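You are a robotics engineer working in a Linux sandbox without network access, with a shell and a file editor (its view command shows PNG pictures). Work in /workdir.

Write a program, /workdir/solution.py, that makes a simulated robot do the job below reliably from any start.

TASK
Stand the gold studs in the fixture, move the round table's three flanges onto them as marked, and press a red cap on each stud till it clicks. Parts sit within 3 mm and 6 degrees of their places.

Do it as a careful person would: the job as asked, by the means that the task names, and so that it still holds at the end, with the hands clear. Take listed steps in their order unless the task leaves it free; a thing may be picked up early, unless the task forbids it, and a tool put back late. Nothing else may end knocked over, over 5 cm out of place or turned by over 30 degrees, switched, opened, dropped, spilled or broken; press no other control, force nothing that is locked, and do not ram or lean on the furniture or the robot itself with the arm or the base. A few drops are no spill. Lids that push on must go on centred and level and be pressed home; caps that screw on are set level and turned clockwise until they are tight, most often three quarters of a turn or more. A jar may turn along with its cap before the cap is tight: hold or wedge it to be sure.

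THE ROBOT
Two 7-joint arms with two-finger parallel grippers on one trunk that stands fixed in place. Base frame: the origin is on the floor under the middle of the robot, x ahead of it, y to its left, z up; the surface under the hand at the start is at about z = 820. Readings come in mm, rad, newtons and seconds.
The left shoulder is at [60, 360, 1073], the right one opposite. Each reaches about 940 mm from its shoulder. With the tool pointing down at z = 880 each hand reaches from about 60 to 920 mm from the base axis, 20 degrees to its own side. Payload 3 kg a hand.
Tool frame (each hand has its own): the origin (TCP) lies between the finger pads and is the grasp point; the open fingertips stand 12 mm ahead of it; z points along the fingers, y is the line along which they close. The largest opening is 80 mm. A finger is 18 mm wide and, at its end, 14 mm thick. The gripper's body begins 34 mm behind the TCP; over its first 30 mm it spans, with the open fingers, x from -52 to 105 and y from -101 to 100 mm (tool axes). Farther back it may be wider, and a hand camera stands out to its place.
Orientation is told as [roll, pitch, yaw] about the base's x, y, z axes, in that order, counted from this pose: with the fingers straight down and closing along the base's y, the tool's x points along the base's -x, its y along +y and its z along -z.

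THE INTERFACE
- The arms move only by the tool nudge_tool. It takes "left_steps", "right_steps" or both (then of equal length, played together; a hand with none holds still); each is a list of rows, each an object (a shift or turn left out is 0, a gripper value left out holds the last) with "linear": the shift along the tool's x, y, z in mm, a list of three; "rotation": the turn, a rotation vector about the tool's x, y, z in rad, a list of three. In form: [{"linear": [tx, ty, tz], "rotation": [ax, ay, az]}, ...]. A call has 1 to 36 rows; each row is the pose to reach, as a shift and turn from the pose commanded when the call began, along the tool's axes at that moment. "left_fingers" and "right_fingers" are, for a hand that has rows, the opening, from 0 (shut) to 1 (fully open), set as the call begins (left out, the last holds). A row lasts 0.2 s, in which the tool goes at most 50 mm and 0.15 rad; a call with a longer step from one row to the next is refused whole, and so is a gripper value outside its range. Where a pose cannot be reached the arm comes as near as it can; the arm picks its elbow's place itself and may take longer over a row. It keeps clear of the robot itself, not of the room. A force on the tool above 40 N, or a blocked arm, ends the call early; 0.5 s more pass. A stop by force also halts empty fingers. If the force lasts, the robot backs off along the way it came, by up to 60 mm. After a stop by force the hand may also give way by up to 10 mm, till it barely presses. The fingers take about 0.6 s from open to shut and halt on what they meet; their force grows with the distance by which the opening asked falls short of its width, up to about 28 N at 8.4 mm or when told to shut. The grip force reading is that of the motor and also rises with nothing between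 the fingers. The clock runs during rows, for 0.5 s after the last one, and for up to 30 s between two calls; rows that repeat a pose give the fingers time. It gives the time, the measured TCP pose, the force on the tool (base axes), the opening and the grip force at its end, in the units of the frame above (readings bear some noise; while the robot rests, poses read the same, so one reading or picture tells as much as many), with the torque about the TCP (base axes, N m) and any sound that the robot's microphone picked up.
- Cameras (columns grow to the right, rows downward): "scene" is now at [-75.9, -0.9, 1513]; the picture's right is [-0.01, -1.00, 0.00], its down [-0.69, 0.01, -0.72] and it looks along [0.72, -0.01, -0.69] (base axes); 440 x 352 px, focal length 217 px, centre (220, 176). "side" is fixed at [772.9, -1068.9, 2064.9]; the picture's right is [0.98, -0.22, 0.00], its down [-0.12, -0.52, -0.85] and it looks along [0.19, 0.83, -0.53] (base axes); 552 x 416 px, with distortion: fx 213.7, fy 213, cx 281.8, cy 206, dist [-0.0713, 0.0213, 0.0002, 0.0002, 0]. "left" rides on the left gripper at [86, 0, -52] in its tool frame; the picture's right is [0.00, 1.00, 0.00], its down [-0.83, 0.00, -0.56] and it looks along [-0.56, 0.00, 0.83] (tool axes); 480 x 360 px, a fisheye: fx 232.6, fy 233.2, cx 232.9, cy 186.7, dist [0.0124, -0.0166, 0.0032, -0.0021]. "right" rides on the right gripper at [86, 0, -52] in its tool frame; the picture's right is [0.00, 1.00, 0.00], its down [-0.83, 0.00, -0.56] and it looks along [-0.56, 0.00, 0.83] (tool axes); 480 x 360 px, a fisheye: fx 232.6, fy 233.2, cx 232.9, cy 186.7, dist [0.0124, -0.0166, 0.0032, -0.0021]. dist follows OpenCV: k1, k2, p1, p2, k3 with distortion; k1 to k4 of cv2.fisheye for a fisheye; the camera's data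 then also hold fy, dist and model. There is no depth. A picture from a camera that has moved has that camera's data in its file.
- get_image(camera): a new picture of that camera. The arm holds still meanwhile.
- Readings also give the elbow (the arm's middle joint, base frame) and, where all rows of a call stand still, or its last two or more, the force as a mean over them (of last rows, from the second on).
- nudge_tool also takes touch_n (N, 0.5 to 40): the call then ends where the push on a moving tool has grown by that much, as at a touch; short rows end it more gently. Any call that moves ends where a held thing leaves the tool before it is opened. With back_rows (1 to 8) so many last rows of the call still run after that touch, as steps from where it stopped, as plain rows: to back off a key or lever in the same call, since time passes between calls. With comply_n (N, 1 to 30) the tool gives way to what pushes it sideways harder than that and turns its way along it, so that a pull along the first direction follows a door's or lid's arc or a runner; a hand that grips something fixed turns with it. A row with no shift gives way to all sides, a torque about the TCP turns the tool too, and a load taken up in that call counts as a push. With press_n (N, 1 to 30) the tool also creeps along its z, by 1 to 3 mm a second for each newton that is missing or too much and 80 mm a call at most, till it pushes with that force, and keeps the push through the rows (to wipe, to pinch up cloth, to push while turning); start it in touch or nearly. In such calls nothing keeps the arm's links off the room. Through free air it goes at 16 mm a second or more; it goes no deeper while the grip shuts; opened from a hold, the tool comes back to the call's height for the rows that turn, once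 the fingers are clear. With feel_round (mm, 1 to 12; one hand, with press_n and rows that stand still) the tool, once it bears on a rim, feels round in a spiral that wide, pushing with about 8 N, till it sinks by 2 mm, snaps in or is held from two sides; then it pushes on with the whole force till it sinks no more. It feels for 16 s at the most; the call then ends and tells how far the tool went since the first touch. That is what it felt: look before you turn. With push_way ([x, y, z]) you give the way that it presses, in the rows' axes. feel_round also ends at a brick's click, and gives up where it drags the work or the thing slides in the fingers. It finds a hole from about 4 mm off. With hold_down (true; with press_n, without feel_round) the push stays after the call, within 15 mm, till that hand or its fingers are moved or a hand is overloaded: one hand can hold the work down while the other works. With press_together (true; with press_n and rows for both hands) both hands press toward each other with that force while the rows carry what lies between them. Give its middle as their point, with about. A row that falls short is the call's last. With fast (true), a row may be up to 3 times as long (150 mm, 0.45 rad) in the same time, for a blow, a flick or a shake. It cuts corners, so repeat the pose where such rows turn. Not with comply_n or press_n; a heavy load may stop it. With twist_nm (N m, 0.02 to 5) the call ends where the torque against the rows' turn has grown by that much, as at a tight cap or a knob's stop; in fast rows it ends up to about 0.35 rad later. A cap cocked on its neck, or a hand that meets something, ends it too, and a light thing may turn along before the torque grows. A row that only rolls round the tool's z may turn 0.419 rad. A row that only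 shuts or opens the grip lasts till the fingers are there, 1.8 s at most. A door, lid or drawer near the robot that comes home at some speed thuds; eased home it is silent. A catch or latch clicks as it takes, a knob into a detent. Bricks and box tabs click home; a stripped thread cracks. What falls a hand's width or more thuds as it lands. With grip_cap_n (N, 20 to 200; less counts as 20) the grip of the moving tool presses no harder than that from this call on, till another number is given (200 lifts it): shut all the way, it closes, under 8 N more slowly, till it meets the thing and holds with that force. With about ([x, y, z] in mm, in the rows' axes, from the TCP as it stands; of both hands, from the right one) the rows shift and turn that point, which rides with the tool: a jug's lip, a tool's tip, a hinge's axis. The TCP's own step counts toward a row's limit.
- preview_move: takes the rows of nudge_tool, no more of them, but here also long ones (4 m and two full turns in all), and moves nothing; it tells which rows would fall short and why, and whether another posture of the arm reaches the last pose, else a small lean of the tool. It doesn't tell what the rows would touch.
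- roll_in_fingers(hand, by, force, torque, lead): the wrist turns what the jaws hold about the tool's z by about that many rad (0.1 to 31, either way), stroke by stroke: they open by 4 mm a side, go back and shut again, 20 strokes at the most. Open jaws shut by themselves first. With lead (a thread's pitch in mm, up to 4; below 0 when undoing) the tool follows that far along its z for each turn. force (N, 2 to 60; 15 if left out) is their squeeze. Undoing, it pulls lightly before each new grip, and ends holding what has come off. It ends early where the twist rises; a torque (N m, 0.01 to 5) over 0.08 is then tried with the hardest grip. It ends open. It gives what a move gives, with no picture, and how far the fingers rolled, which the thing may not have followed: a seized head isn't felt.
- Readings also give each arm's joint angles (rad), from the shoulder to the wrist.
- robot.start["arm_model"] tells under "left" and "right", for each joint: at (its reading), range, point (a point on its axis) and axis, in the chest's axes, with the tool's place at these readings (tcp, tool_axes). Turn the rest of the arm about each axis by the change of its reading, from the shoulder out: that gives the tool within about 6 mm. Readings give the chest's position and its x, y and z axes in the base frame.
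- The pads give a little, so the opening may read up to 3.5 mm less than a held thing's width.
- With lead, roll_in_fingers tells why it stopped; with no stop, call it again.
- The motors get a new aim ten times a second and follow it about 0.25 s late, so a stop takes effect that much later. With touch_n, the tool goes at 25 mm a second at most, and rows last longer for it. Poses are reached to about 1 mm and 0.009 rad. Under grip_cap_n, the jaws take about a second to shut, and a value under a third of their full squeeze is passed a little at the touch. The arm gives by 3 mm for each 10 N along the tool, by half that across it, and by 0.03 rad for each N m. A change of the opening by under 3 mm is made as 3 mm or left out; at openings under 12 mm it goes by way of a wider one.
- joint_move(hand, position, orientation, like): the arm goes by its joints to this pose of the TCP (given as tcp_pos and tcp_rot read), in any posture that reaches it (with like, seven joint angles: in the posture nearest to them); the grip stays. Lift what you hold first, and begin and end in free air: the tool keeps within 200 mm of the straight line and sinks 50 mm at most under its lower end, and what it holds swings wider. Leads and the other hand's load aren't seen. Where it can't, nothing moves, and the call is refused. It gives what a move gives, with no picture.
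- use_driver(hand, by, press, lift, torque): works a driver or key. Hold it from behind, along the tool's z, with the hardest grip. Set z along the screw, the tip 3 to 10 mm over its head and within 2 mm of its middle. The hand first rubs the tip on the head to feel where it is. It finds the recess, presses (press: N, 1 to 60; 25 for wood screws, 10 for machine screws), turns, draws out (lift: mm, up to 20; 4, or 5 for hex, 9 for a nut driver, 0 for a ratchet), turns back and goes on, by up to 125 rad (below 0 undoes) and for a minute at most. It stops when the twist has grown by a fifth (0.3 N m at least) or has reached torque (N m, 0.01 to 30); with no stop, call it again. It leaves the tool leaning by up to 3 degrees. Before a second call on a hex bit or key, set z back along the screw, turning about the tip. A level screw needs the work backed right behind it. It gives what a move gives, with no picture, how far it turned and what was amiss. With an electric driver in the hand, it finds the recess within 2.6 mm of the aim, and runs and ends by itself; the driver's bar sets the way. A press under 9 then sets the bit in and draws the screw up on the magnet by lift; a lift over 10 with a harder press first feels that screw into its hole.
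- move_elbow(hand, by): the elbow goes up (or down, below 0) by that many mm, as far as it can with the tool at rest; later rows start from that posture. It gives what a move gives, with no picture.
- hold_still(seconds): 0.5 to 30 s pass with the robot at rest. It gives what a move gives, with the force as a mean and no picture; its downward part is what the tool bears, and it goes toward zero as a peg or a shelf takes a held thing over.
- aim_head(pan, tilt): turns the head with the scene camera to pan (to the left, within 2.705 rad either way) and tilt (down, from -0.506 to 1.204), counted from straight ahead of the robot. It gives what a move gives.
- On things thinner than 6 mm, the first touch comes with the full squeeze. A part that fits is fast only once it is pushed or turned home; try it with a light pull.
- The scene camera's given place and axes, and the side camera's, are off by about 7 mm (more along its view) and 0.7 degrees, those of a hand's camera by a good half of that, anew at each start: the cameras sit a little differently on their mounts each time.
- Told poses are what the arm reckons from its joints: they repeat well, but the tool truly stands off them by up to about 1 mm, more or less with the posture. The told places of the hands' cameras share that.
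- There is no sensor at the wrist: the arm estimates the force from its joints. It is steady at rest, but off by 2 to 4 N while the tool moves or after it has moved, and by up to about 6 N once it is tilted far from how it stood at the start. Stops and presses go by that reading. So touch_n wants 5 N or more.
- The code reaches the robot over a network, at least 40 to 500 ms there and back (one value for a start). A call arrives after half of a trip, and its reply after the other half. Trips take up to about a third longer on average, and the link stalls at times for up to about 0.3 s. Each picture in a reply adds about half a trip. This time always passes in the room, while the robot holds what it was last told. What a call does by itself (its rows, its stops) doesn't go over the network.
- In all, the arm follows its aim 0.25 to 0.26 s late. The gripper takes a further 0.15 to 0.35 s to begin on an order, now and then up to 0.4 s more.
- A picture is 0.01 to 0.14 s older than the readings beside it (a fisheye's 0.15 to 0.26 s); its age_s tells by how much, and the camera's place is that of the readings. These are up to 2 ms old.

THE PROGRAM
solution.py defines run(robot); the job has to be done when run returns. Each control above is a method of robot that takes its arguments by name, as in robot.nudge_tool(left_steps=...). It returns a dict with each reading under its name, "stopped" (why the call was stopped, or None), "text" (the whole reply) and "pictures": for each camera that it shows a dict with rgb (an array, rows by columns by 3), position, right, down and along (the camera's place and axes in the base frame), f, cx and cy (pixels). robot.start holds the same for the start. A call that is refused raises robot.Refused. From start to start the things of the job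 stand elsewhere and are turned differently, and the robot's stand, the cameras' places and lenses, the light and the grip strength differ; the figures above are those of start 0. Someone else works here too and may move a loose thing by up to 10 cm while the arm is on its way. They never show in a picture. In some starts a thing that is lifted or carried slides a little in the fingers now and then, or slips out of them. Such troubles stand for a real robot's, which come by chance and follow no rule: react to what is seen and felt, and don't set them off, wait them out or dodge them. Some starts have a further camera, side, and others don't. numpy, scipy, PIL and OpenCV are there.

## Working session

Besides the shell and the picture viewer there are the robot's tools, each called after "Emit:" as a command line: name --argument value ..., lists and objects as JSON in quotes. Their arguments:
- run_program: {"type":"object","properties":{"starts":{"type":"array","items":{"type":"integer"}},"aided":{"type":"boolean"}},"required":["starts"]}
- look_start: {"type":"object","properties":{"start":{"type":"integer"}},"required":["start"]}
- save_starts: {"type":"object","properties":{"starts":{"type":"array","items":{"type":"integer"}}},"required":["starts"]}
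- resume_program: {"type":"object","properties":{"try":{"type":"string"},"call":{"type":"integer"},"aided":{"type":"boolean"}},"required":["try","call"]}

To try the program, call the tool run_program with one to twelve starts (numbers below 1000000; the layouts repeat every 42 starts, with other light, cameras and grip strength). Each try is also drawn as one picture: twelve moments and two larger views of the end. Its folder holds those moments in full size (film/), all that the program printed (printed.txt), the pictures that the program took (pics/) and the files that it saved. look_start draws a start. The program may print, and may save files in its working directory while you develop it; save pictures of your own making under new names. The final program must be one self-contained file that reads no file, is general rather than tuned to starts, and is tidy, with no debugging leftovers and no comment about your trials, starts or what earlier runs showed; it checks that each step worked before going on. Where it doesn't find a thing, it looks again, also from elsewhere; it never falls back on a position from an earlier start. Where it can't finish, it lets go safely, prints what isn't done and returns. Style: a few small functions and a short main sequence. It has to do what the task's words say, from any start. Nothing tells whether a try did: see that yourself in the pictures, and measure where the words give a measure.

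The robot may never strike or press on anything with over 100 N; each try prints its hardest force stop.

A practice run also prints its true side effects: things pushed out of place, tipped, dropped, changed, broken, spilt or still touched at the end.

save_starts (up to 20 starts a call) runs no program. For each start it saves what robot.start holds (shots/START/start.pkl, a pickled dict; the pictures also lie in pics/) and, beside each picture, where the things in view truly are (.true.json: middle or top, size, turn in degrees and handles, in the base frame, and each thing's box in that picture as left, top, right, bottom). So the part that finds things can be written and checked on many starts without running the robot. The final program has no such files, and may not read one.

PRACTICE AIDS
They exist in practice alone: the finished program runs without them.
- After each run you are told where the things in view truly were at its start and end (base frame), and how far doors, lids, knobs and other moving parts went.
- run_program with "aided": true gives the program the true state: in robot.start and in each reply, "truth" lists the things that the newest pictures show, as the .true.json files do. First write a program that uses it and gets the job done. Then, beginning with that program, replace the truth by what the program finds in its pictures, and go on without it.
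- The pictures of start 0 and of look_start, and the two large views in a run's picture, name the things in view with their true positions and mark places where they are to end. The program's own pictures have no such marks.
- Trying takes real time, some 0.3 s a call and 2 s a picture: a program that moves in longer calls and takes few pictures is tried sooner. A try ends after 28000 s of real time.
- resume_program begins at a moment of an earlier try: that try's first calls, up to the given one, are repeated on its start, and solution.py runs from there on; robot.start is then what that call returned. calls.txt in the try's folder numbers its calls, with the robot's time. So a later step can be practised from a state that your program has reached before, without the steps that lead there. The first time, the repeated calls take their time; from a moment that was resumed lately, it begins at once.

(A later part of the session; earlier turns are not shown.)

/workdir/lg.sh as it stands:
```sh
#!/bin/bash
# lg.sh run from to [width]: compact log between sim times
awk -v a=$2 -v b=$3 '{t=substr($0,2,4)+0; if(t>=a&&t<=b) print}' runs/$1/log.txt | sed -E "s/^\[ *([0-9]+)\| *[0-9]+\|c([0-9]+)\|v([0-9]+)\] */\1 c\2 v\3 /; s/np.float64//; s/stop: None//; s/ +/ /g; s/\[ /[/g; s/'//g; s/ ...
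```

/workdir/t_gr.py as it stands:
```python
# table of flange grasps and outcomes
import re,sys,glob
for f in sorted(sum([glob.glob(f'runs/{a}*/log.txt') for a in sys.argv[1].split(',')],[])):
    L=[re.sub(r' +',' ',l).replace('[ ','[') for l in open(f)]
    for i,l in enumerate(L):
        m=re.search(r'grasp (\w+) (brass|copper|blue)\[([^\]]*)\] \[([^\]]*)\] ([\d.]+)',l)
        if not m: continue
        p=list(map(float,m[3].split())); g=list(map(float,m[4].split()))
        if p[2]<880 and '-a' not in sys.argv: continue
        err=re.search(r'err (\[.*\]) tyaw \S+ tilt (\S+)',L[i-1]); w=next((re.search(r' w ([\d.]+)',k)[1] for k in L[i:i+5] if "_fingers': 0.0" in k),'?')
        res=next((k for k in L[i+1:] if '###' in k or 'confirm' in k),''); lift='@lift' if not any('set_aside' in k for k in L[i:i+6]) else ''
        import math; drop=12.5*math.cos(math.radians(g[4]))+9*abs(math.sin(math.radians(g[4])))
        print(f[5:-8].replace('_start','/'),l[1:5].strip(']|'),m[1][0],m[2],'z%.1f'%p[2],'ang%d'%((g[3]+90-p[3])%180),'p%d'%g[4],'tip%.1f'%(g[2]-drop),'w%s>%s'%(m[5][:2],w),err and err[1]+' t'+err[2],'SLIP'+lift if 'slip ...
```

```bash
cd /workdir && python t_gr.py 031 && ./lg.sh 031_start60 60 480 230 | grep -v preview | head -70
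```

```text
031/50 113 r blue z894.0 ang89 p0 tip892.3 w17>16.6 [0.7 1.5 0. ] t0 ok
031/50 146 l copper z891.5 ang89 p0 tip889.2 w17>16.6 [0.3 -0.2 0.5] t0 ok
031/50 177 l brass z892.1 ang96 p53 tip889.8 w17>14.3 [-0.5 -0.7 1.1] t0 SLIP@lift
031/50 217 l brass z892.1 ang85 p45 tip889.1 w17>16.4 [-0.3 -1. -0.9] t4 ok
031/53 120 l brass z894.0 ang54 p53 tip892.3 w18>15.4 [0.6 -0.4 0. ] t0 ok
031/53 146 l copper z891.8 ang90 p17 tip889.5 w17>15.9 [0.6 0.2 0.8] t0 SLIP@lift
031/53 177 l blue z892.4 ang90 p0 tip889.4 w17>16.7 [0.9 0.1 1.4] t0 ok
031/53 205 l copper z893.4 ang91 p6 tip892.9 w17>17.0 [0.4 0.5 -0.6] t3 ok
031/57 111 l copper z893.4 ang82 p-24 tip889.2 w17>16.0 [0.9 0.3 -0.6] t0 SLIP@lift
031/57 135 l copper z894.0 ang96 p-24 tip889.8 w17>16.7 [0.5 -0.5 0. ] t0 ok
031/57 162 l blue z892.0 ang90 p0 tip889.0 w17>16.7 [-0.2 -0.4 1. ] t0 ok
031/57 188 l brass z894.0 ang41 p53 tip891.7 w22>0.0 [-0.6 -0.5 1. ] t4 Setback: the fingers missed a brass
031/57 227 l brass z894.0 ang61 p53 tip892.3 w17>14.8 [0.1 -1.2 1. ] t4 ok
031/60 123 l brass z891.5 ang131 p45 tip889.2 w20>15.0 [-0.4 -0.4 -1.5] t4 SLIP
031/72 110 l blue z891.8 ang90 p0 tip889.5 w17>16.6 [0.1 -1. 0.8] t0 SLIP
031/72 144 l copper z892.6 ang48 p45 tip889.6 w20>15.1 [0.1 -0.8 -1.4] t0 ok
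031/72 173 l brass z892.6 ang41 p53 tip889.6 w22>15.4 [-0.4 -0.7 -0.4] t4 ok
031/76 110 r brass z891.5 ang69 p-33 tip889.2 w17>15.3 [1.1 3.4 -2.5] t4 ok
031/76 142 l copper z894.0 ang90 p0 tip892.3 w17>16.6 [-0.5 0.9 3. ] t0 ok
031/76 168 l blue z894.0 ang90 p0 tip889.8 w17>16.8 [0.7 -0.7 0. ] t0 ok
031/78 118 r brass z891.5 ang137 p53 tip889.2 w22>14.5 [-0.3 0.8 -1.5] t4 ok
031/78 147 r blue z892.3 ang94 p-6 tip891.8 w17>16.8 [-0.4 1.9 -0.7] t4 ok
031/78 178 l copper z893.1 ang92 p-6 tip890.1 w17>16.7 [-0.5 -0.3 -0.9] t3 ok
031/79 112 l brass z892.3 ang113 p45 tip889.3 w17>14.8 [0.6 0.3 -1.7] t3 ok
031/79 140 l copper z891.5 ang97 p38 tip889.2 w17>14.8 [-0.3 0.1 0.5] t0 ok
031/79 165 l blue z894.0 ang91 p6 tip892.3 w17>16.5 [0.1 0.1 0. ] t3 ok
90 c67 v16 calibrate right [864.9 224.9 0. ] -0.00 0.94 [-0.9 -4.4 2.2 -0. 0. -0.1]
90 c67 v16 review 15 lacking [] copper[46.9 109.7 891.5 86.2 0. ] blue[-127.9 0.1 891.5 89.8 0. ] stud[-285. -192. 838.5 0. 0. ] stud[-127.8 -581.8 838.5 0. 0. ] stud[-138.3 -87.2 838.5 0. 0. ] stud[-92.8 -313.7 838.5 0. 0. ] stud
90 c67 v16 tidy brass[66.8 -111.3 891.5 128.2 0. ] 2.4 
116 c73 v16 nudge l {f: (0.44)} @ [52.1 -78.8 986.3] F [-1.3 1.2 -2.2] w 34.8 
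118 c76 v17 confirm brass[64.5 -109.8 891.5 130.2 0. ] sup 0.82 0.93 err [-0.6 -0.2 -1.5] tyaw 130.0 tilt 4
123 c81 v18 confirm brass[64.7 -110. 891.5 130.5 0. ] sup 0.84 0.90 err [-0.4 -0.4 -1.5] tyaw 130.0 tilt 4
123 c81 v18 grasp left brass[64.7 -110. 891.5 130.5 0. ] [933.4 143.2 904.4 -187.8 45. ] 20.0 
127 c82 v18 nudge l {touch_n: 7} @ [68.8 -81. 904.6] F [-0.8 0.3 -2.1] w 34.8 
128 c83 v18 nudge l {f: 0.0} @ [69. -80.4 906.8] F [-1.2 1. -0.2] w 15.0 
130 c84 v18 set_aside left 
134 c86 v18 nudge l {} @ [-230. -154.1 933.6] F [-0.4 -0.7 -1. ] w 0.0 stop: stopped in row 10 (left hand): the held thing left the tool; the comma 
134 c86 v18 SHORT left at [634.9 70.6 933.6 -166.1 45. ] goal [420.1 14.7 925. -150. 45.1] rows 16 from [882.5 136.6 939.2 -185.3 45.1] joints [0.35, 0.35, 0.16, 2.08, -1.47, 0.55, -1.15] time_s: 133.5
134 c86 v18 ### Setback: a brass has slipped out
134 c86 v18 recover 
136 c88 v18 look_round [635. 70.6 840. ] 
145 c96 v20 review 2 lacking [brass] blue[-127.9 0.1 891.5 89.8 0. ] stud[-285.1 -192.2 838.5 0. 0. ] stud[-138.3 -87.2 838.5 0. 0. ] stud[-93.5 -211.9 827.2 273.3 -97. ]
145 c96 v20 look_round [624.9 59.7 843. ] 
153 c104 v22 review 2 lacking [brass] blue[-127.9 0.1 891.5 89.8 0. ] stud[-285.3 -191.8 838.5 0. 0. ] stud[-137.9 -84. 838.5 0. 0. ] cap[-245.3 -301.6 827. 51.8 -90. ]
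153 c104 v22 look_round [624.8 -65.3 843. ] 
165 c112 v24 review 2 lacking [brass] blue[-127.9 0.1 891.5 89.8 0. ] stud[-284.9 -191.6 838.5 0. 0. ] stud[-137.9 -84. 838.5 0. 0. ] stud[-92.2 -313.5 838.5 0. 0. ] stud[-93.5 -211.9 827.2 273.3 -97. ] cap[-170.2 -422.7 827. 69.7
165 c112 v24 look_round [750. 224.7 894. ] 
175 c120 v26 review 2 lacking [brass] copper[44.8 108.9 893.5 84.2 0. ] blue[-128.1 0.2 891.5 90. 0. ] stud[-137.9 -84. 838.5 0. 0. ]
175 c120 v26 look_round [449.9 84.8 829. ] 
186 c128 v28 review 2 lacking [brass] blue[-128.1 0.2 891.5 90. 0. ] stud[-285.3 -191.8 838.5 0. 0. ] stud[-137.9 -84. 838.5 0. 0. ]
186 c128 v28 look_round [600. 284.7 843. ] 
196 c136 v30 review 2 lacking [brass] copper[44.8 108.9 893.5 84.2 0. ] blue[-128.1 0.2 891.5 90. 0. ] stud[-137.9 -84. 838.5 0. 0. ]
196 c136 v30 look_round [574.8 -165.2 829. ] 
212 c145 v32 review 2 lacking [brass] stud[-284.7 -192. 838.5 0. 0. ] stud[-127.8 -581.8 838.5 0. 0. ] stud[-92.2 -313.5 838.5 0. 0. ] stud[-191.3 -601.7 838.5 0. 0. ] stud[-93.5 -211.9 827.2 273.3 -97. ] cap[-218.6 -440.6 836.4 -
212 c145 v32 look_round [399.8 -65.2 829. ] 
220 c153 v34 review 2 lacking [brass]
220 c153 v34 look_round [946.2 143.3 894. ] 
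230 c161 v36 review 2 lacking [brass] copper[44.8 108.9 893.5 84.2 0. ] blue[-128.1 0.2 891.5 90. 0. ] stud[-137.9 -84. 838.5 0. 0. ] stud[-93.5 -211.9 827.2 273.3 -97. ]
230 c161 v36 look_round [400. 284.8 829. ] 
248 c171 v38 review 2 lacking [brass] stud[-284.7 -192. 838.5 0. 0. ]
248 c171 v38 look_round [450. 409.8 829. ] 
263 c181 v40 review 2 lacking [brass]
263 c181 v40 look_round [574.7 -340.2 829. ] 
276 c191 v42 review 2 lacking [brass] stud[-191.1 -602.1 838.5 0. 0. ] cap[-218.2 -441. 836.4 1.6 -85.4] cap[-278.3 -552.5 827. 12.3 -90. ] cap[-229.6 -571.4 827. 160.8 -90. ]
276 c191 v42 look_round [374.7 -340.1 829. ] 
286 c195 v42 SHORT left at [355.5 -327.2 929. -30.1 0.3] goal [355.1 -328.9 933. -30. 0. ] rows 19 from [397.7 437.1 1072.3 -1.6 -0.1] joints [0.7, 0.92, 0.72, 1.24, -0.59, 1.19, 0.91] time_s: 285.5
291 c201 v44 review 2 lacking [brass]
291 c201 v44 look_round [649.6 -515.3 843. ] 
293 c202 v44 SHORT left at [374.5 -317.6 964.4 -89.9 0.1] goal [374.5 -317.7 1010. -89.9 0.1] rows 2 from [374.5 -317.7 971.6 -89.9 0.1] joints [0.6, 0.94, 0.87, 1.21, -0.7, 1.29, -0.13] time_s: 293.3
306 c211 v46 review 2 lacking [brass] stud[-128. -582.8 838.5 0. 0. ] stud[-191.3 -602.5 838.5 0. 0. ]
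306 c211 v46 look_round [374.6 -465.1 829. ] 
321 c219 v47 SHORT left at [353.6 -435.9 962.2 -60.2 -30. ] goal [357.8 -436. 961.8 -60. -30. ] rows 21 from [397.5 437. 1073.6 -2.6 -1.5] joints [0.77, 1.02, 0.74, 1.15, -0.99, 0.74, 0.63] time_s: 321.3
322 c221 v48 review 2 lacking [brass]
322 c221 v48 look_round [449.6 -515.2 829. ] 
324 c222 v48 SHORT left at [354.9 -436.5 1003.1 -60. -30.2] goal [354.7 -435.9 1010. -60. -30. ] rows 2 from [354.7 -435.9 986.2 -60. -30. ] joints [0.77, 0.98, 0.76, 1.13, -0.95, 0.8, 0.6] time_s: 324.2
337 c231 v50 review 2 lacking [brass] stud[-191.3 -602.5 838.5 0. 0. ]
337 c231 v50 ### Setback: not all parts were found (brass)
337 c231 v50 recover 
340 c233 v50 look_round [635. 70.6 840. ] 
350 c241 v52 review 2 lacking [brass] blue[-128.1 0.2 891.5 90. 0. ] stud[-285.1 -192. 838.5 0. 0. ] stud[-137.9 -84. 838.5 0. 0. ] stud[-92.2 -313.5 838.5 0. 0. ] stud[-93.2 -212.8 827.2 274. -97. ] cap[-218.2 -441. 836.4 1.6 -85
350 c241 v52 look_round [624.9 59.7 843. ] 
360 c249 v54 review 2 lacking [brass] blue[-128.1 0.2 891.5 90. 0. ] stud[-284.9 -192. 838.5 0. 0. ] stud[-137.5 -79.9 838.5 0. 0. ] stud[-91.6 -315.2 838.5 0. 0. ] stud[-93.7 -211.7 827.2 273.3 -97. ] cap[-218.2 -441. 836.4 1.6 -
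360 c249 v54 look_round [524.9 84.8 829. ] 
370 c257 v56 review 2 lacking [brass] stud[-284.1 -192. 838.5 0. 0. ] cap[-242.7 -301.1 827. 47.4 -90. ]
370 c257 v56 look_round [649.8 -90.3 843. ] 
383 c265 v58 review 2 lacking [brass] stud[-284.7 -191.5 838.5 0. 0. ] stud[-128. -582.8 838.5 0. 0. ] stud[-92.8 -313.3 838.5 0. 0. ] stud[-191.3 -602.5 838.5 0. 0. ] stud[-93.7 -211.7 827.2 273.3 -97. ] cap[-218. -440.6 836.2 -8
383 c265 v58 look_round [750. 224.7 894. ] 
396 c275 v60 review 2 lacking [brass] copper[44.8 108.2 893.5 84. 0. ] blue[-128.3 0.2 891.7 90. 0. ]
396 c275 v60 look_round [864.9 109.6 894. ] 
406 c283 v62 review 2 lacking [brass] copper[44.8 108.2 893.5 84. 0. ] blue[-128.3 0.2 891.7 90. 0. ] stud[-137.5 -79.9 838.5 0. 0. ] stud[-93.7 -211.7 827.2 273.3 -97. ]
406 c283 v62 look_round [575. 284.8 829. ] 
417 c291 v64 review 2 lacking [brass] blue[-128.3 0.2 891.7 90. 0. ] stud[-284.7 -191.5 838.5 0. 0. ] stud[-137.5 -84.4 838.5 0. 0. ]
417 c291 v64 look_round [449.8 -115.2 829. ] 
428 c299 v66 review 2 lacking [brass] stud[-284.7 -191.5 838.5 0. 0. ] cap[-244. -300.9 827. 49. -90. ]
428 c299 v66 look_round [474.7 -240.2 829. ] 
439 c307 v68 review 2 lacking [brass] stud[-284.7 -191.5 838.5 0. 0. ] stud[-191.3 -602.5 838.5 0. 0. ] cap[-218.7 -440.5 836.2 -8.2 -78.8] cap[-168.4 -564.6 827. 166. -90. ] cap[-169.8 -421.6 827. 69. -90. ] cap[-278.1 -552.7 827
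```

```bash
cd /workdir && ./lg.sh 031_start53 140 156 200 | grep -v preview; echo; ./lg.sh 031_start57 105 128 200 | grep -v preview; echo; ./lg.sh 031_start72 105 128 200 | grep -v preview; echo;  ./lg.sh 031_start50 172 195 200 | grep -v preview; python t_gr.py 030,029,023 | grep -c ok;  python t_gr.py 030,029,023 | grep -v ok | grep -v w40; cat runs/031_start53/calls.txt | sed -n 95,105p | cut -c1-250
```

```text
144 c95 v19 nudge l {f: (0.4)} @ [-0.9 101.2 993.1] F [-0.9 0. 1.8] w 33.2 
146 c98 v20 confirm copper[-0.6 128.7 891.8 -0.2 0. ] sup 0.83 0.94 err [0.6 0.2 0.8] tyaw 180.0 tilt 0
146 c98 v20 grasp left copper[-0.6 128.7 891.8 -0.2 0. ] [865.4 275.9 904.1 -180.2 17. ] 17.0 
149 c99 v20 nudge l {touch_n: 7} @ [-0.6 101.4 903.6] F [-0.2 -1. 2.2] w 33.2 
151 c100 v20 nudge l {f: 0.0} @ [-0.6 100.6 905. ] F [0.4 -0.8 3.9] w 15.9 
152 c101 v20 nudge l {} @ [-0.7 101.1 937.3] F [-1.1 0.4 1.7] w 0.0 stop: stopped in row 4 (left hand): the held thing left the tool; the comman 
152 c101 v20 SHORT left at [865.5 275.7 937.3 -180. 17. ] goal [866.3 275.4 946.3 -180.3 17.2] rows 4 from [865.8 275.2 915.3 -180.4 17. ] joints [-0.21, 0.9, 0.47, 1.22, -0.52, 0.83, -2.79] time_s: 1
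153 c102 v20 ### Setback: a copper has slipped out
153 c102 v20 recover 
155 c104 v20 look_round [866.1 276. 895. ] 

109 c72 v16 nudge l {f: (0.4)} @ [15.8 121. 991.4] F [1.1 0.3 1. ] w 32.2 
111 c75 v17 confirm copper[21.8 148.4 893.4 175.5 0. ] sup 1.00 0.81 err [0.9 0.3 -0.6] tyaw 175.0 tilt 0
111 c75 v17 grasp left copper[21.8 148.4 893.4 175.5 0. ] [881.4 246.5 904.3 -12.3 -24. ] 17.0 
114 c76 v17 nudge l {touch_n: 7} @ [16.8 120.9 904.7] F [0.5 -0.5 1.5] w 32.2 
116 c77 v17 nudge l {f: 0.0} @ [16.9 121. 905.1] F [0.1 -1.1 1.5] w 16.0 
117 c78 v17 nudge l {} @ [16.5 123.7 942. ] F [1.4 -0.2 -2.1] w 0.0 stop: stopped in row 4 (left hand): the held thing left the tool; the comman 
117 c78 v17 SHORT left at [881.6 248.6 942. -12.6 -23.8] goal [880.9 247.4 946.4 -12.6 -23.9] rows 4 from [881.7 246.3 915.4 -12.2 -24.3] joints [-0.04, 0.87, 0.25, 1.24, -0.22, 0.64, 0.01] time_s: 11
118 c79 v17 ### Setback: a copper has slipped out
118 c79 v17 recover 
120 c81 v17 look_round [881.3 247. 895. ] 
127 c89 v19 review 2 lacking [] brass[16. -90.8 894. 77.5 0. ] blue[-127.7 0.2 892. 89.5 0. ] copper[10.1 157.8 894. -2.2 0. ]
127 c89 v19 tidy copper[10.1 157.8 894. -2.2 0. ] 2.4 

108 c72 v16 nudge l {f: (0.4)} @ [-155.2 -1. 988.1] F [-1.3 -0.8 -1.6] w 32.4 
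110 c75 v17 confirm blue[-128. -0.3 891.8 89.5 0. ] sup 0.94 0.84 err [0.1 -1. 0.8] tyaw -90.0 tilt 0
110 c75 v17 grasp left blue[-128. -0.3 891.8 89.5 0. ] [759.8 124.3 902. -90. 0. ] 17.0 
114 c76 v17 nudge l {touch_n: 7} @ [-155.1 0.3 901.7] F [-0.3 -1.2 -0.5] w 32.4 
115 c77 v17 nudge l {f: 0.0} @ [-155.2 0.2 901.8] F [-0.7 -1.3 -0.2] w 16.6 
117 c78 v17 set_aside left 
120 c80 v17 nudge l {} @ [-455.7 5.7 921.8] F [0.7 -0.2 -0.5] w 0.0 stop: stopped in row 10 (left hand): the held thing left the tool; the comma thud 
120 c80 v17 ### Setback: a blue has slipped out
120 c80 v17 recover 
122 c82 v17 look_round [459.5 130.2 840. ] 

175 c110 v20 nudge l {f: (0.29)} @ [23.5 -83. 992. ] F [1.2 1.2 0.9] w 22.7 
177 c113 v21 confirm brass[40. -100.6 892.1 35.3 0. ] sup 0.65 0.87 err [-0.5 -0.7 1.1] tyaw -145.0 tilt 0
177 c113 v21 grasp left brass[40. -100.6 892.1 35.3 0. ] [787.2 44.5 904.5 -138.2 53. ] 17.0 
181 c114 v21 nudge l {touch_n: 7} @ [22.2 -79.7 904.8] F [2.8 0.2 3. ] w 22.7 
182 c115 v21 nudge l {f: 0.0} @ [21.2 -80.2 905.4] F [2.3 1. 3.9] w 14.3 
183 c116 v21 nudge l {} @ [21.5 -79.8 935.5] F [2.9 0.5 -0.3] w 0.0 stop: stopped in row 4 (left hand): the held thing left the tool; the comman 
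183 c116 v21 SHORT left at [787.1 45.1 935.5 -138.1 53. ] goal [787.4 44.6 946.7 -138. 52.8] rows 4 from [786.9 44.7 915.7 -138.3 53.1] joints [0.36, 0.88, 0.31, 1.26, -1.32, 1.16, -1.19] time_s: 183.
184 c117 v21 ### Setback: a brass has slipped out
184 c117 v21 recover 
187 c119 v21 look_round [787.2 45.1 895. ] 
32
023/32 3811 l brass z893.9 ang90 p0 tip889.7 w17>21.8 [-0.3 -0.8 -0.1] t4 Setback: the fingers missed a brass
029/30 2600 l blue z891.5 ang89 p0 tip889.8 w17>16.8 [0.2 -0.2 0.5] t0 SLIP
030/72 114 l blue z891.9 ang90 p0 tip888.9 w17>16.6 [-0. -0.9 0.9] t0 SLIP
030/8 100 r blue z894.0 ang90 p0 tip892.3 w17>16.6 [0.1 0.4 0. ] t0 SLIP
030/8 160 l brass z891.5 ang103 p53 tip889.8 w17>14.9 [-0.4 0.2 0.5] t0 SLIP
95 144.0 s nudge_tool
96 145.0 s nudge_tool
97 146.2 s hold_still
98 146.3 s get_image
99 149.3 s nudge_tool
100 150.7 s nudge_tool
101 151.9 s nudge_tool
102 152.7 s nudge_tool
103 153.8 s hold_still
104 154.9 s hold_still
105 155.1 s preview_move
```

View /workdir/runs/031_start60/film.png

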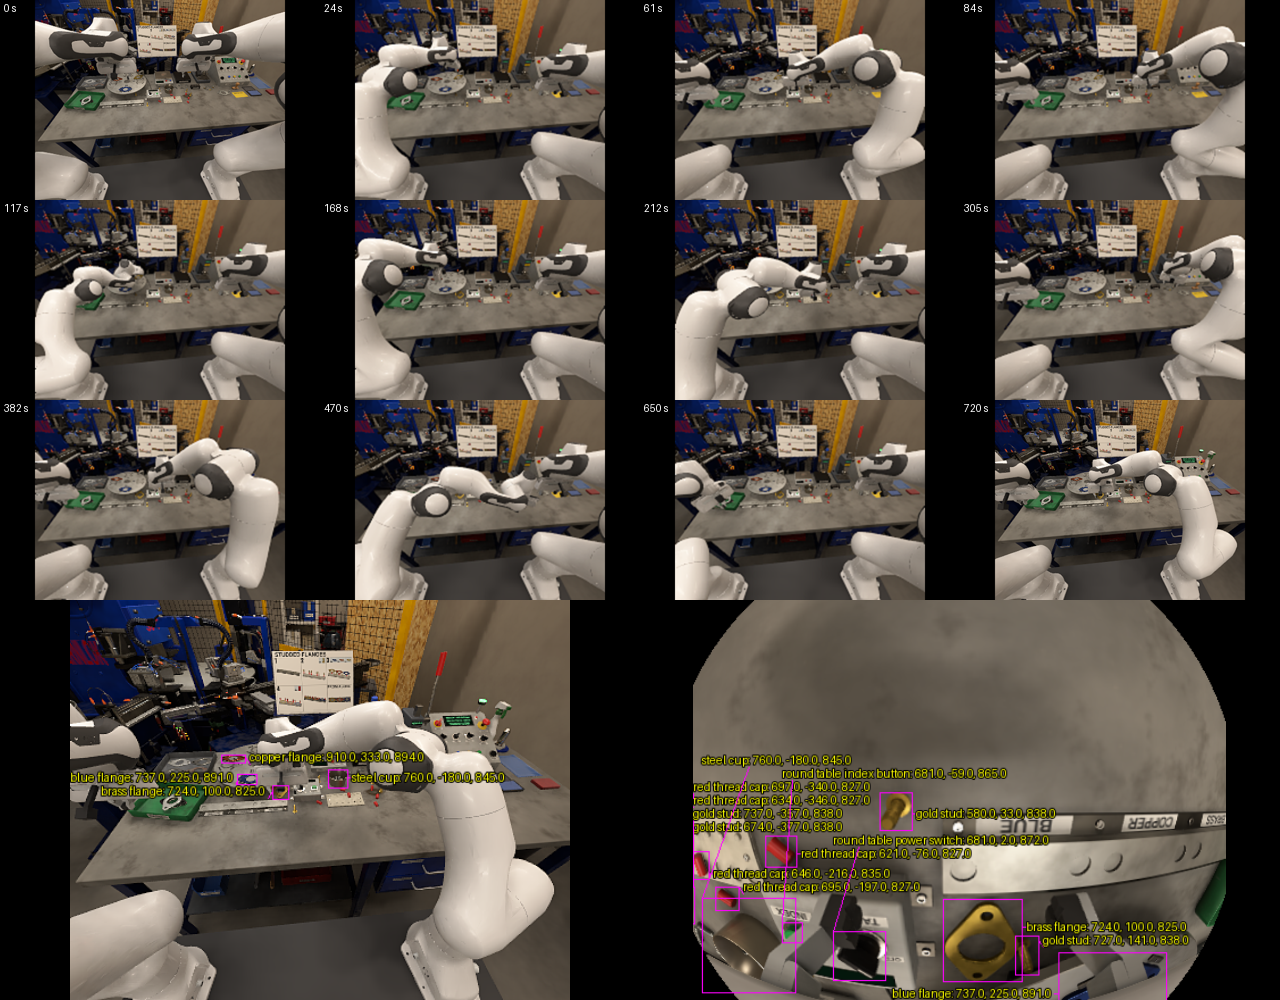

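```bash
cd /workdir && for d in runs/031_*; do echo $d $(stat -c %y $d/view000.pkl | cut -c12-19) $(stat -c %y $d/log.txt | cut -c12-19) $(tail -1 $d/log.txt | cut -c1-24); done; cat src/j_rake.py
```

```text
runs/031_start50 01:29:35 01:35:02 [ 238| 340|c154|v25] ###
runs/031_start53 01:28:25 01:33:58 [ 224| 339|c148|v26] ###
runs/031_start57 01:30:01 01:35:38 [ 247| 349|c164|v28] ###
runs/031_start60 01:28:15 01:42:11 [ 719| 843|c505|v112] ##
runs/031_start72 01:28:25 01:33:18 [ 191| 299|c130|v24] ###
runs/031_start76 01:29:51 01:34:19 [ 187| 273|c126|v23] ###
runs/031_start78 01:28:17 01:33:04 [ 198| 294|c123|v22] ###
runs/031_start79 01:30:02 01:34:15 [ 184| 265|c121|v22] ###


# ---------------------------------------------------------------- pushing parts to where the fingers can take them

RAKE_PLACE, RAKE_LEVELS, RAKE_OVER = (-180, -940, 823), (828.5, 834.5), 841.5
RAKE_HOLDS = combinations(np.arange(-180, 180, 15), (0, 18, 35, 45, 53))      # the hand's turn and pitch
RAKE_SKIN = np.vstack([SKINS["rake"], rod(10, (-14, -30), 3) - [46, 0, 0]])
RAKE_EDGES = [      # a point on the edge, the angle of its normal, and how unsure a push with it is
    (34.7, 21.2, 61, 0), (42.6, 16.8, 61, 3), (26.8, 25.6, 61, 3), (49.6, 13, 61, 10), (57.3, 6.5, 30, 22), (59, 0, 0, 26),
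    (0, 35.5, 90, 12), (-34.7, 21.2, 119, 0), (-26.8, 25.6, 119, 3)]
FINGERTIPS = ((0, (-14, 14)), (80, (40, 54)), (80, (-54, -40)))      # an opening, and the tip's two sides (tool y)
RAKE_HOLE = [(0, 0, normal, -10) for normal in (30, 90, 150)]       # a lying cap is caught in the middle hole
EASY_PLACES = np.array([      # where the hand gets at a part, and how narrow each place is
    *((-191, y, 0) for y in range(-120, 121, 20)), (-175, -128, 0), (-160, -138, 0), (-145, -143, 0), (-128, -154, 8),
    (-113, -167, 12), (-101, -175, 12), (-89, -181, 10), (-76, -188, 8), (-66, -201, 3), (-55, -208, 3),
    (-55, -265, 0), (-65, -285, 0), (-70, -305, 0), (-75, -325, 0), (-135, -350, 0)])


def rake_hands(rakes, turns, pitches):
    """Poses of a hand that holds the rake by its rear stud; with no turn, the fingers point along the rake."""
    return pose_at(rakes[..., :3] - 46 * heading(rakes[..., 3]) + 21 * UP, rakes[..., 3] + 180 + turns, pitches)


def rake_grips(rake, turns, pitches, costs=0):
    """Grips on either stud of the rake."""
    hands = np.vstack([rake_hands(rake.pose + [0, 0, 0, end, 0], turns, pitches) for end in (0, 180)])
    return np.c_[hands, np.full(len(hands), 10), np.resize(costs + 0.2 * pitches + 10 * (abs(turns) < 25), len(hands))]


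def find_rake(cell):
    """Looks for the spare studded flange, which serves as a rake, where it was last or where it belongs."""
    place = cell.rake.centre if cell.rake else cell.station.point(*RAKE_PLACE)
    cell.parts, views = [part for part in cell.parts if part is not cell.rake], []
    for _ in range(4):
        views += filter(None, [look_at(cell, cell.arms, place * [1, 1, 0] + 823 * UP, None, 65, 200, views)])
        if len(views) > 1:
            rake = best_part("rake", views, grid(120, 6) + [*place[:2], 823])
            if rake.shows_in(views):
                if cell.rake and abs(wrap(rake.pose[3] - cell.rake.pose[3])) > 90:
                    rake.pose[3] += 180
                cell.rake, cell.parts = rake, cell.parts + [rake]
                return
    raise Trouble("the spare flange was not found")


def rake_is_out(cell):
    if cell.rake_home is None:
        return False
    change = cell.rake.pose - cell.rake_home
    return norm(change[:3]) > 15 or abs(wrap(change[3])) > 15


def move_rake(cell, arms):
    """Carries the rake to the free bench, where both hands can take it in any way."""
    arm = pick(cell, cell.rake, lambda rake: rake_grips(rake, *RAKE_HOLDS), arms)
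    if not arm:
        raise Trouble("the spare flange is out of reach")
    set_aside(cell, arm)


def fetch_rake(cell):
    if cell.rake not in cell.parts:
        find_rake(cell)
    if cell.rake_home is None:
        cell.rake_home = cell.rake.pose.copy()
    if not rake_is_out(cell):
        move_rake(cell, [cell.right])


def return_rake(cell):
    """Puts the rake back as it was found, by a grip that also suits that place."""
    if cell.rake not in cell.parts:
        return find_rake(cell)
    arm, home = cell.right, Part("rake", cell.rake_home)
    hands = rake_grips(home, *RAKE_HOLDS)[:, :5]
    costs = 2 * arm.strain(hands) + 500 * (room(hand_skin(25), hands, cell.obstacles(cell.rake)[1:]) < 7)
    if not pick(cell, cell.rake, lambda rake: rake_grips(rake, *RAKE_HOLDS) + np.outer(costs, np.arange(7) == 6), [arm]):
        return move_rake(cell, cell.arms)
    offsets, turns = np.vstack([ring(0, 1), ring(8, 6)] * 3), np.repeat([0, -5, 5], 7)
    poses = resting(arm, home.centre + offsets, home.pose[3] - arm.grip[3] + turns, arm.pose[4])
    put_down(cell, arm, poses, norm(offsets, axis=1) + abs(turns))


def goals_for(cell, part):
    """The easy places that are in reach, not crowded, and not where the part already is: x, y, z and narrowness."""
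    goals = cell.station.point(*EASY_PLACES.T[:2], 822.5)
    hands = pose_at(goals + 15 * UP, bearing(goals - cell.station.origin), 17)
    usable = (np.minimum(*(arm.strain(hands) for arm in cell.arms)) < 85) & (norm((goals - part.centre)[:, :2], axis=1) > 10)
    crowded = gap(goals, cell.obstacles(part, cell.rake)[len(FURNITURE):]) < 30
    return np.c_[goals, EASY_PLACES[:, 2] + 40 * crowded][usable]


def remoteness(cell, goals, points):
    """How far points on the bench are from the goals; a push that is barred counts as a long way."""
    points = (points * [1, 1, 0] + 822.5 * UP)[:, None]
    ways, prisms = goals[:, :3] - points, cell.station.prisms()[1:]
    ahead = gap(points + np.linspace(0.1, 1, 10)[:, None, None, None] * ways, prisms, 6).min(0) < 5
    behind = gap(points - 30 * unit(ways) + 10 * UP, prisms, 16) < 15
    under = np.maximum(TABLE_RADIUS - norm((points[:, 0] - cell.station.origin)[:, :2], axis=1), 0)
    lengths = norm(ways, axis=-1)
    return (lengths + goals[:, 3] + (lengths > 10) * (150 * ahead + 90 * behind)).min(1) + under


def barriers(cell, margin, *ignored):
    """What a pushing tool has to avoid: the furniture, by the margin, and the loose parts."""
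    prisms = cell.obstacles(cell.rake, *ignored)
    return np.vstack([widened(prisms[1:len(FURNITURE)], margin), widened(prisms[len(FURNITURE):], 1.5)])


def strokes(cell, part, skin, starts, margin, within, ignored=()):
    """Straight pushes that bring a part nearer to an easy place, and within so much of it: cost, start's number, shift.

    The best come first; pushes like those that were made before cost more."""
    (poses, ways, doubts), prisms, goals = starts, barriers(cell, margin, part, *ignored), goals_for(cell, part)
    doubts = doubts + sum(30 * (norm(poses[:, :3] - pose[:3], axis=1) + abs(wrap(poses[:, 3] - pose[3])) < 25) for pose in cell.pushes)
    foot, others = part.points()[part.points()[:, 2] < part.centre[2]] + UP, cell.obstacles(part, cell.rake, *ignored)
    k, found, most = np.arange(len(poses)), [], min(within, remoteness(cell, goals, part.centre[None])[0] - 6)
    for length in (0, *range(8, 32, 4), *range(32, 150, 8)):
        moves = max(length - 5, 0) * heading(np.arange(0, 360, 10))
        passable = gap(foot + moves[:, None], others, 4).min(1) > min(gap(foot, others).min(), 0.5) - 0.3
        k = k[passable[ways[k] // 10]]
        k = k[clear(skin, shifted(poses[k], length * heading(ways[k])), prisms)]
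        left = remoteness(cell, goals, part.centre + moves)[ways[k] // 10]
        found.append(np.c_[doubts[k] * (0.5 + length / 60) + 0.15 * length + left, k, length * heading(ways[k])][left < most])
    found = np.vstack(found)
    return [(cost, int(k), np.array(shift)) for cost, k, *shift in found[np.argsort(found[:, 0])]]


def sweep(arm, poses, rise):
    """Feels its way from pose to pose as far as it gets, and comes back; given a rise, it lifts off the last stretch."""
    with ExitStack() as way_back:
        if not any(way_back.enter_context(arm.visit(pose, step=5, force=9)) for pose in poses[:-1]):
            start = arm.pose
            arm.feel(poses[-1], step=5, force=9)
            arm.nudge(between(arm.pose, shifted(arm.pose, rise * UP) if rise else start, 12, 5))


def find_again(cell, part, start, end):
    """Looks for a part after a push from start to end."""
    cell.parts.remove(part)
    cell.pushes.append(start)
    cell.focus = part.centre + (end - start)[:3]
    look_round(cell, cell.focus)


def finger_starts(cell, part, sides):
    """Poses of the hand with the fingertip between two sides (tool y) just behind the part; the ways; how unsure that is."""
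    way, yaw, pitch, aside, level = combinations(np.arange(0, 360, 10), np.arange(0, 360, 15), (0, 16, -16, 35), (0, -6, 6), (2, 5, 8))
    poses = pose_at(np.outer(part.points()[:, 2].min() + level + tip_drop(pitch), UP), yaw, pitch)
    tips, ahead = placed(np.array([*product((-9, 9), sides, (12.5, 4))]), poses) * [1, 1, 0], heading(way)
    slack = 3.5 + np.einsum("ijk,ik->ij", tips - tips.mean(1, keepdims=True), ahead).max(1) + (
        (part.centre - part.points()) @ ahead.T).max(0)
    poses[:, :2] = (part.centre - tips.mean(1) - slack[:, None] * ahead + aside[:, None] * heading(way + 90))[:, :2]
    doubts = 0.5 * abs((way - yaw + 45) % 90 - 45) + 1.5 * abs(aside) + 0.1 * abs(pitch) + level
    return poses, way, doubts + np.minimum(*(arm.strain(poses) for arm in cell.arms))


def finger_plans(cell, found):
    """Arm, path and opening for each stroke (cost, start, shift, opening) that a hand can get to, the best first."""
    for _, start, shift, opening in sorted(found, key=lambda stroke: stroke[0]):
        for arm, pose, _ in cell.ranked(cell.arms, start[None], 0):
            path = way_in(pose, opening, widened(cell.obstacles(), 0.5), np.zeros((0, 3)), [])
            if path:
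                yield arm, path + [shifted(pose, shift)], opening


def finger_stroke(cell, part, found, dip=0):
    """Makes the best of the strokes, lower by the dip, and looks for the part again; tells whether there was one."""
    option = cell.begin(finger_plans(cell, found))
    if option:
        (arm, (_, near, start, end), opening), planned, cell.focus = option, part.centre, part.centre
        arm.fingers(opening)
        arm.move(near)
        confirm(cell, part, look(cell, arm))
        if norm(part.centre - planned) < 3:
            sweep(arm, shifted(np.array([start, end]), -dip * UP), 3 * dip)
            find_again(cell, part, start, end)
    return bool(option)


def shoves(cell, part, within):
    """Pushes with the shut fingers or with one finger of the open hand."""
    for opening, sides in FINGERTIPS:
        starts = finger_starts(cell, part, sides)
        for cost, k, shift in strokes(cell, part, hand_skin(opening), starts, 1.5, within)[:80]:
            yield cost, starts[0][k], shift, opening


def rolls(cell, cap):
    """Strokes of a fingertip just over a lying cap that would roll it nearer to an easy place."""
    way, yaw, behind, aside = combinations(cap.pose[3] + np.r_[-90, 90], np.arange(0, 360, 10), (5, 2, -1, -3), (0, -5, 5))
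    moves, goals = (behind + 7)[:, None] * heading(way), goals_for(cell, cap)
    tips = cap.centre + 21 * UP - behind[:, None] * heading(way) + aside[:, None] * heading(way + 90)
    gains = remoteness(cell, goals, cap.centre[None]) - remoteness(cell, goals, cap.centre + moves)
    for opening, sides in FINGERTIPS:
        starts, skin = pose_at(tips - np.mean(sides) * heading(yaw + 90), yaw), hand_skin(opening) + 3.5 * UP
        free = [clear(skin, shifted(starts, share * moves), barriers(cell, 1, cap)) for share in (0, 1, 2)]
        for k in np.flatnonzero(np.all(free, 0) & (gains > 3)):
            yield abs(aside[k]) - 3 * behind[k], starts[k], 2 * moves[k], opening


def shove(cell, part, within):
    return finger_stroke(cell, part, shoves(cell, part, within))


def roll(cell, part):
    return part.kind == "cap" and part.lying and finger_stroke(cell, part, rolls(cell, part), dip=3.5)


def rake_starts(part):
    """Poses of the rake with an edge just behind the part, the ways to push from them, and how unsure that is."""
    levels = [level for level in RAKE_LEVELS if level - 2 < part.points()[:, 2].max()]
    edges = np.array(RAKE_EDGES + RAKE_HOLE if part.kind == "cap" and part.lying else RAKE_EDGES)
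    way, edge, mirror, lean, level = combinations(np.arange(0, 360, 10), range(len(edges)), (1, -1), (0, -12, 12, -24, 24), levels)
    x, y, normal, doubt = (edges[edge] * np.c_[mirror ** 2, mirror, mirror, mirror ** 2]).T
    facing, yaw = heading(way + lean), way + lean - normal
    body = part.points()[part.points()[:, 2] > RAKE_LEVELS[0] - 4]
    slack = np.where(edge < len(RAKE_EDGES), 4.5 + ((part.centre - body) @ facing.T).max(0), -3)
    rakes = pose_at(part.centre - slack[:, None] * facing - x[:, None] * heading(yaw) - y[:, None] * heading(yaw + 90), yaw)
    rakes[:, 2] = level
    return rakes, way, doubt + 0.5 * abs(lean) + 3 * (level - RAKE_LEVELS[0])


def rake_ways(rake, prisms):
    """Ways for the rake to its first pose: down from above, level in under the round table, and down again."""
    lifted = pose_at([*rake[:2], RAKE_OVER], rake[3])
    for length, early, way in product((0, 30, 60, 95, 130), (0, 16), heading(np.arange(0, 360, 20))):
        path = [shifted(lifted, length * way + 90 * UP), shifted(lifted, length * way), shifted(lifted, early * way), rake]
        if early <= length and (length or way[0] == 1) and clear(RAKE_SKIN, trace(path, 6), prisms).all():
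            yield np.array(path)


def rake_plans(cell, part, margin, *limits):
    """The strokes that a hand can make, the best first: arm, the rake's path and last rise, and the grip's turn and pitch."""
    (turns, pitches), hand, alone = RAKE_HOLDS, hand_skin(10), Part("rake", pose_at([0, 0, 823], 0))
    usable = np.flatnonzero(clear(hand_skin(25), rake_hands(alone.pose, turns, pitches), alone.prisms(), 1.5))
    fitting, ways, starts, prisms = {}, {}, rake_starts(part), barriers(cell, 2)
    for _, key, shift in strokes(cell, part, RAKE_SKIN, starts, margin, *limits):
        rake, holds = starts[0][key], fitting.get(key, usable)
        rise = (RAKE_OVER - rake[2]) * (norm(rake[:2] - part.centre[:2]) < 10)
        for share in (0, 1, 0.5, 0.25, 0.75)[key in fitting:]:
            holds = holds[clear(hand, rake_hands(shifted(rake, share * shift), turns[holds], pitches[holds]), prisms)]
            fitting.setdefault(key, holds)
        holds = holds[clear(hand, rake_hands(shifted(rake, shift + rise * UP), turns[holds], pitches[holds]), prisms)]
        costs = 0.2 * pitches[holds] + 10 * (abs(np.sin(np.radians(turns[holds]))) < 0.4)
        for arm, _, k in cell.ranked(cell.arms, rake_hands(rake, turns[holds], pitches[holds]), costs)[:6]:
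            turn, pitch = turns[holds[k]], pitches[holds[k]]
            if key not in ways:
                ways[key] = list(islice(rake_ways(rake, barriers(cell, margin)), 30))
            for path in ways[key]:
                hands = rake_hands(trace(path, 5), turn, pitch)
                if arm.strain(hands).max() < 85 and clear(hand, hands, prisms).all():
                    yield arm, np.vstack([path, shifted(rake, shift)]), rise, turn, pitch
                    break
            else:
                fitting[key] = fitting[key][fitting[key] != holds[k]]


def rake_out(cell, part, *limits):
    """Draws a part some way out from under the round table; tells whether there was a stroke for it."""
    for arm, path, rise, turn, pitch in islice(rake_plans(cell, part, *limits), 12):
        fetch_rake(cell)
        hands = rake_hands(path, turn, pitch)
        hands[:, 3] = arm.wound(hands[-2])[3]
        if pick(cell, cell.rake, lambda rake: rake_grips(rake, np.array([turn]), pitch), [arm]):
            if cell.try_travel(arm, hands):
                sweep(arm, hands[1:], rise)
            set_aside(cell, arm)
            find_again(cell, part, *path[-2:])
            return True
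    return False
```

```bash
cd /workdir && ./lg.sh 031_start60 455 490 200 | head -30; grep -n "joint_move" runs/031_start60/calls.txt | head -20; cat src/d_station.py | sed -n 1,60p
```

```text
460 c323 v72 review 2 lacking [brass] copper[46. 108.5 891.5 85.5 0. ] blue[-128.3 0.2 891.7 90. 0. ] stud[-137.5 -84.4 838.5 0. 0. ]
460 c323 v72 look_round [449.7 -340.2 829. ] 
471 c331 v74 review 2 lacking [brass] cap[-218.7 -440.5 836.2 -8.2 -78.8] cap[-278.1 -552.5 827. 10.2 -90. ]
471 c331 v74 look_round [624.7 -390.3 843. ] 
473 c332 v74 SHORT left at [439.2 -334.7 994.2 -30. -15.3] goal [438.9 -333.7 1010. -30. -15.3] rows 2 from [438.9 -333.7 983.4 -30. -15.3] joints [0.69, 0.85, 0.64, 1.2, -0.71, 1.07, 0.88] time_s: 47
473 c333 v74 ### Setback: it found no way there; nothing moved
473 c333 v74 recover 
476 c335 v74 look_round [635. 70.6 840. ] 
486 c343 v76 review 2 lacking [brass] blue[-128.3 0.2 891.7 90. 0. ] stud[-285.1 -192.2 838.5 0. 0. ] stud[-137.5 -84.4 838.5 0. 0. ] cap[-244.2 -301.4 827. 55.6 -90. ]
486 c343 v76 look_round [624.9 59.7 843. ] 
1:1 1.8 s joint_move
42:42 57.9 s joint_move
69:69 107.6 s joint_move
163:163 235.9 s joint_move
173:173 252.5 s joint_move
183:183 267.9 s joint_move
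193:193 279.9 s joint_move
203:203 296.8 s joint_move
217:217 315.9 s joint_move
223:223 327.8 s joint_move
267:267 387.6 s joint_move
410:410 575.5 s joint_move
420:420 591.2 s joint_move
438:438 613.4 s joint_move
448:448 627.6 s joint_move
462:462 653.9 s joint_move
468:468 665.4 s joint_move
482:482 687.7 s joint_move


# ---------------------------------------------------------------- the station, measured from the round table's axis

FIXTURE_X, SEATS_Y = -240.0, (150.0, 25.0, -100.0)
LANDMARKS = [("light", -277.4, -262.2, y - 37.3, y + 37.3, 824.4) for y in SEATS_Y] + [
    ("dark", -140.6, -119.6, -294.5, -205.5, 860.5), ("light", -275.0, -195.0, -501.0, -337.0, 828.0)]
BAR = ("light", -261.1, -218.9, -161.2, 211.4, BAR_TOP)
PAD = np.array([[9.5, 1.5, 8.7], [9.5, 8.8, 8.7], [9.5, 8.8, -5.4], [-9.5, 8.8, -5.4], [-9.5, 1.5, -5.4]])
FURNITURE = [
    block(-510, 2000, -2000, 2000, BENCH),
    post(0, 0, TABLE_RADIUS, TABLE_TOP, 876), post(0, 0, 72, 876), block(-90, 90, -90, 90, 830),        # round table
    *(post(x, y, 6.5, 839) for x, y in product((-78, 78), repeat=2)),
    post(0, 0, 30, 891.5, 880), *([*(spin(turn) @ [x, y, 0])[:2], 14, 4, turn + 57 * np.sign(y * (128 - x)), 0, 880, 891]
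                                  for turn, x, y in product(range(0, 360, 90), (100, 156), (-38, 38))),
    [130, -130, 42, 11, -45, 0, 906, 917], post(109, -109, 9, 975, 902), post(156, -156, 25, 990),       # its sensor
    [135, -135, 35, 8, -45, 0, 915, 995],
    block(-278, -205, -161, 211, 824), block(-261, -219, -161, 211, BAR_TOP),                           # fixture
    block(-227.5, -112.5, -311, -188.5, 860), post(-184, -284, 13, 871), post(-184, -223, 14, 868),     # control box
    [-184, -223, 16, 4.5, 45, 0, 700, 883], block(-145, -124, -329, -170, 823), block(-216, -194, -329, -170, 823),
    [-81, -237, 32, 3.5, 4, 0, 700, 824], [0, -227, 51, 4, 10, 0, 700, 824],                            # its cable
    post(-105, -405, 45, 870), block(-275, -195, -501, -337, 828),                                      # cup, plate
    block(-15, 200, -470, -280, 856), block(8, 60, -456, -382, 865), block(55, 200, -465, -285, 869),   # scale
    block(-90, -20, -620, -475, 830), block(-95, -50, -730, -640, 850),                                 # bolts, gauge
    block(-135, -55, -885, -765, 858), block(0, 200, -900, -520, 1150), block(-270, 200, 225, 450, 865),     # test rig, trays
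]


class Station:
    """Where the station stands."""

    def __init__(self, origin, yaw):
        self.origin, self.yaw = origin, yaw

    def point(self, *local):
        return self.origin + np.stack(np.broadcast_arrays(*local), -1) @ spin(self.yaw).T

    def local(self, points):
        return (points - self.origin) @ spin(self.yaw)

    def prisms(self):
        prisms = np.array(FURNITURE, float)
        prisms[:, :2] = self.point(prisms[:, 0], prisms[:, 1], 0)[:, :2]
        prisms[:, 4] += self.yaw
        return prisms


def spot_station(view):
    """Searches a picture for the landmarks together: the best match's score, and the station that it gives."""
    best = (0, None)
    for yaw in range(-12, 13, 2):
        score = 0
        for colour, x0, x1, y0, y1, z in LANDMARKS:
            pattern = np.pad(np.ones((round((x1 - x0) / 2.5), round((y1 - y0) / 2.5)), np.float32), [(2, 2), (5, 5)])
            xs = 500 + (x0 + x1) / 2 + 2.5 * (np.arange(240 + len(pattern)) - (len(pattern) - 1) / 2)
            ys = -250 + (y0 + y1) / 2 + 2.5 * (np.arange(380 + len(pattern.T)) - (len(pattern.T) - 1) / 2)
            plan = np.nan_to_num(abs(view.sample(colour, Station(np.zeros(3), yaw).point(xs[:, None], ys, z))), nan=1)
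            plan[::2, ::2] += 0.1
            score = score + cv2.matchTemplate(plan, pattern, cv2.TM_CCOEFF_NORMED) * (1 if colour == "light" else -1)
        row, column = np.unravel_index(score.argmax(), score.shape)
```

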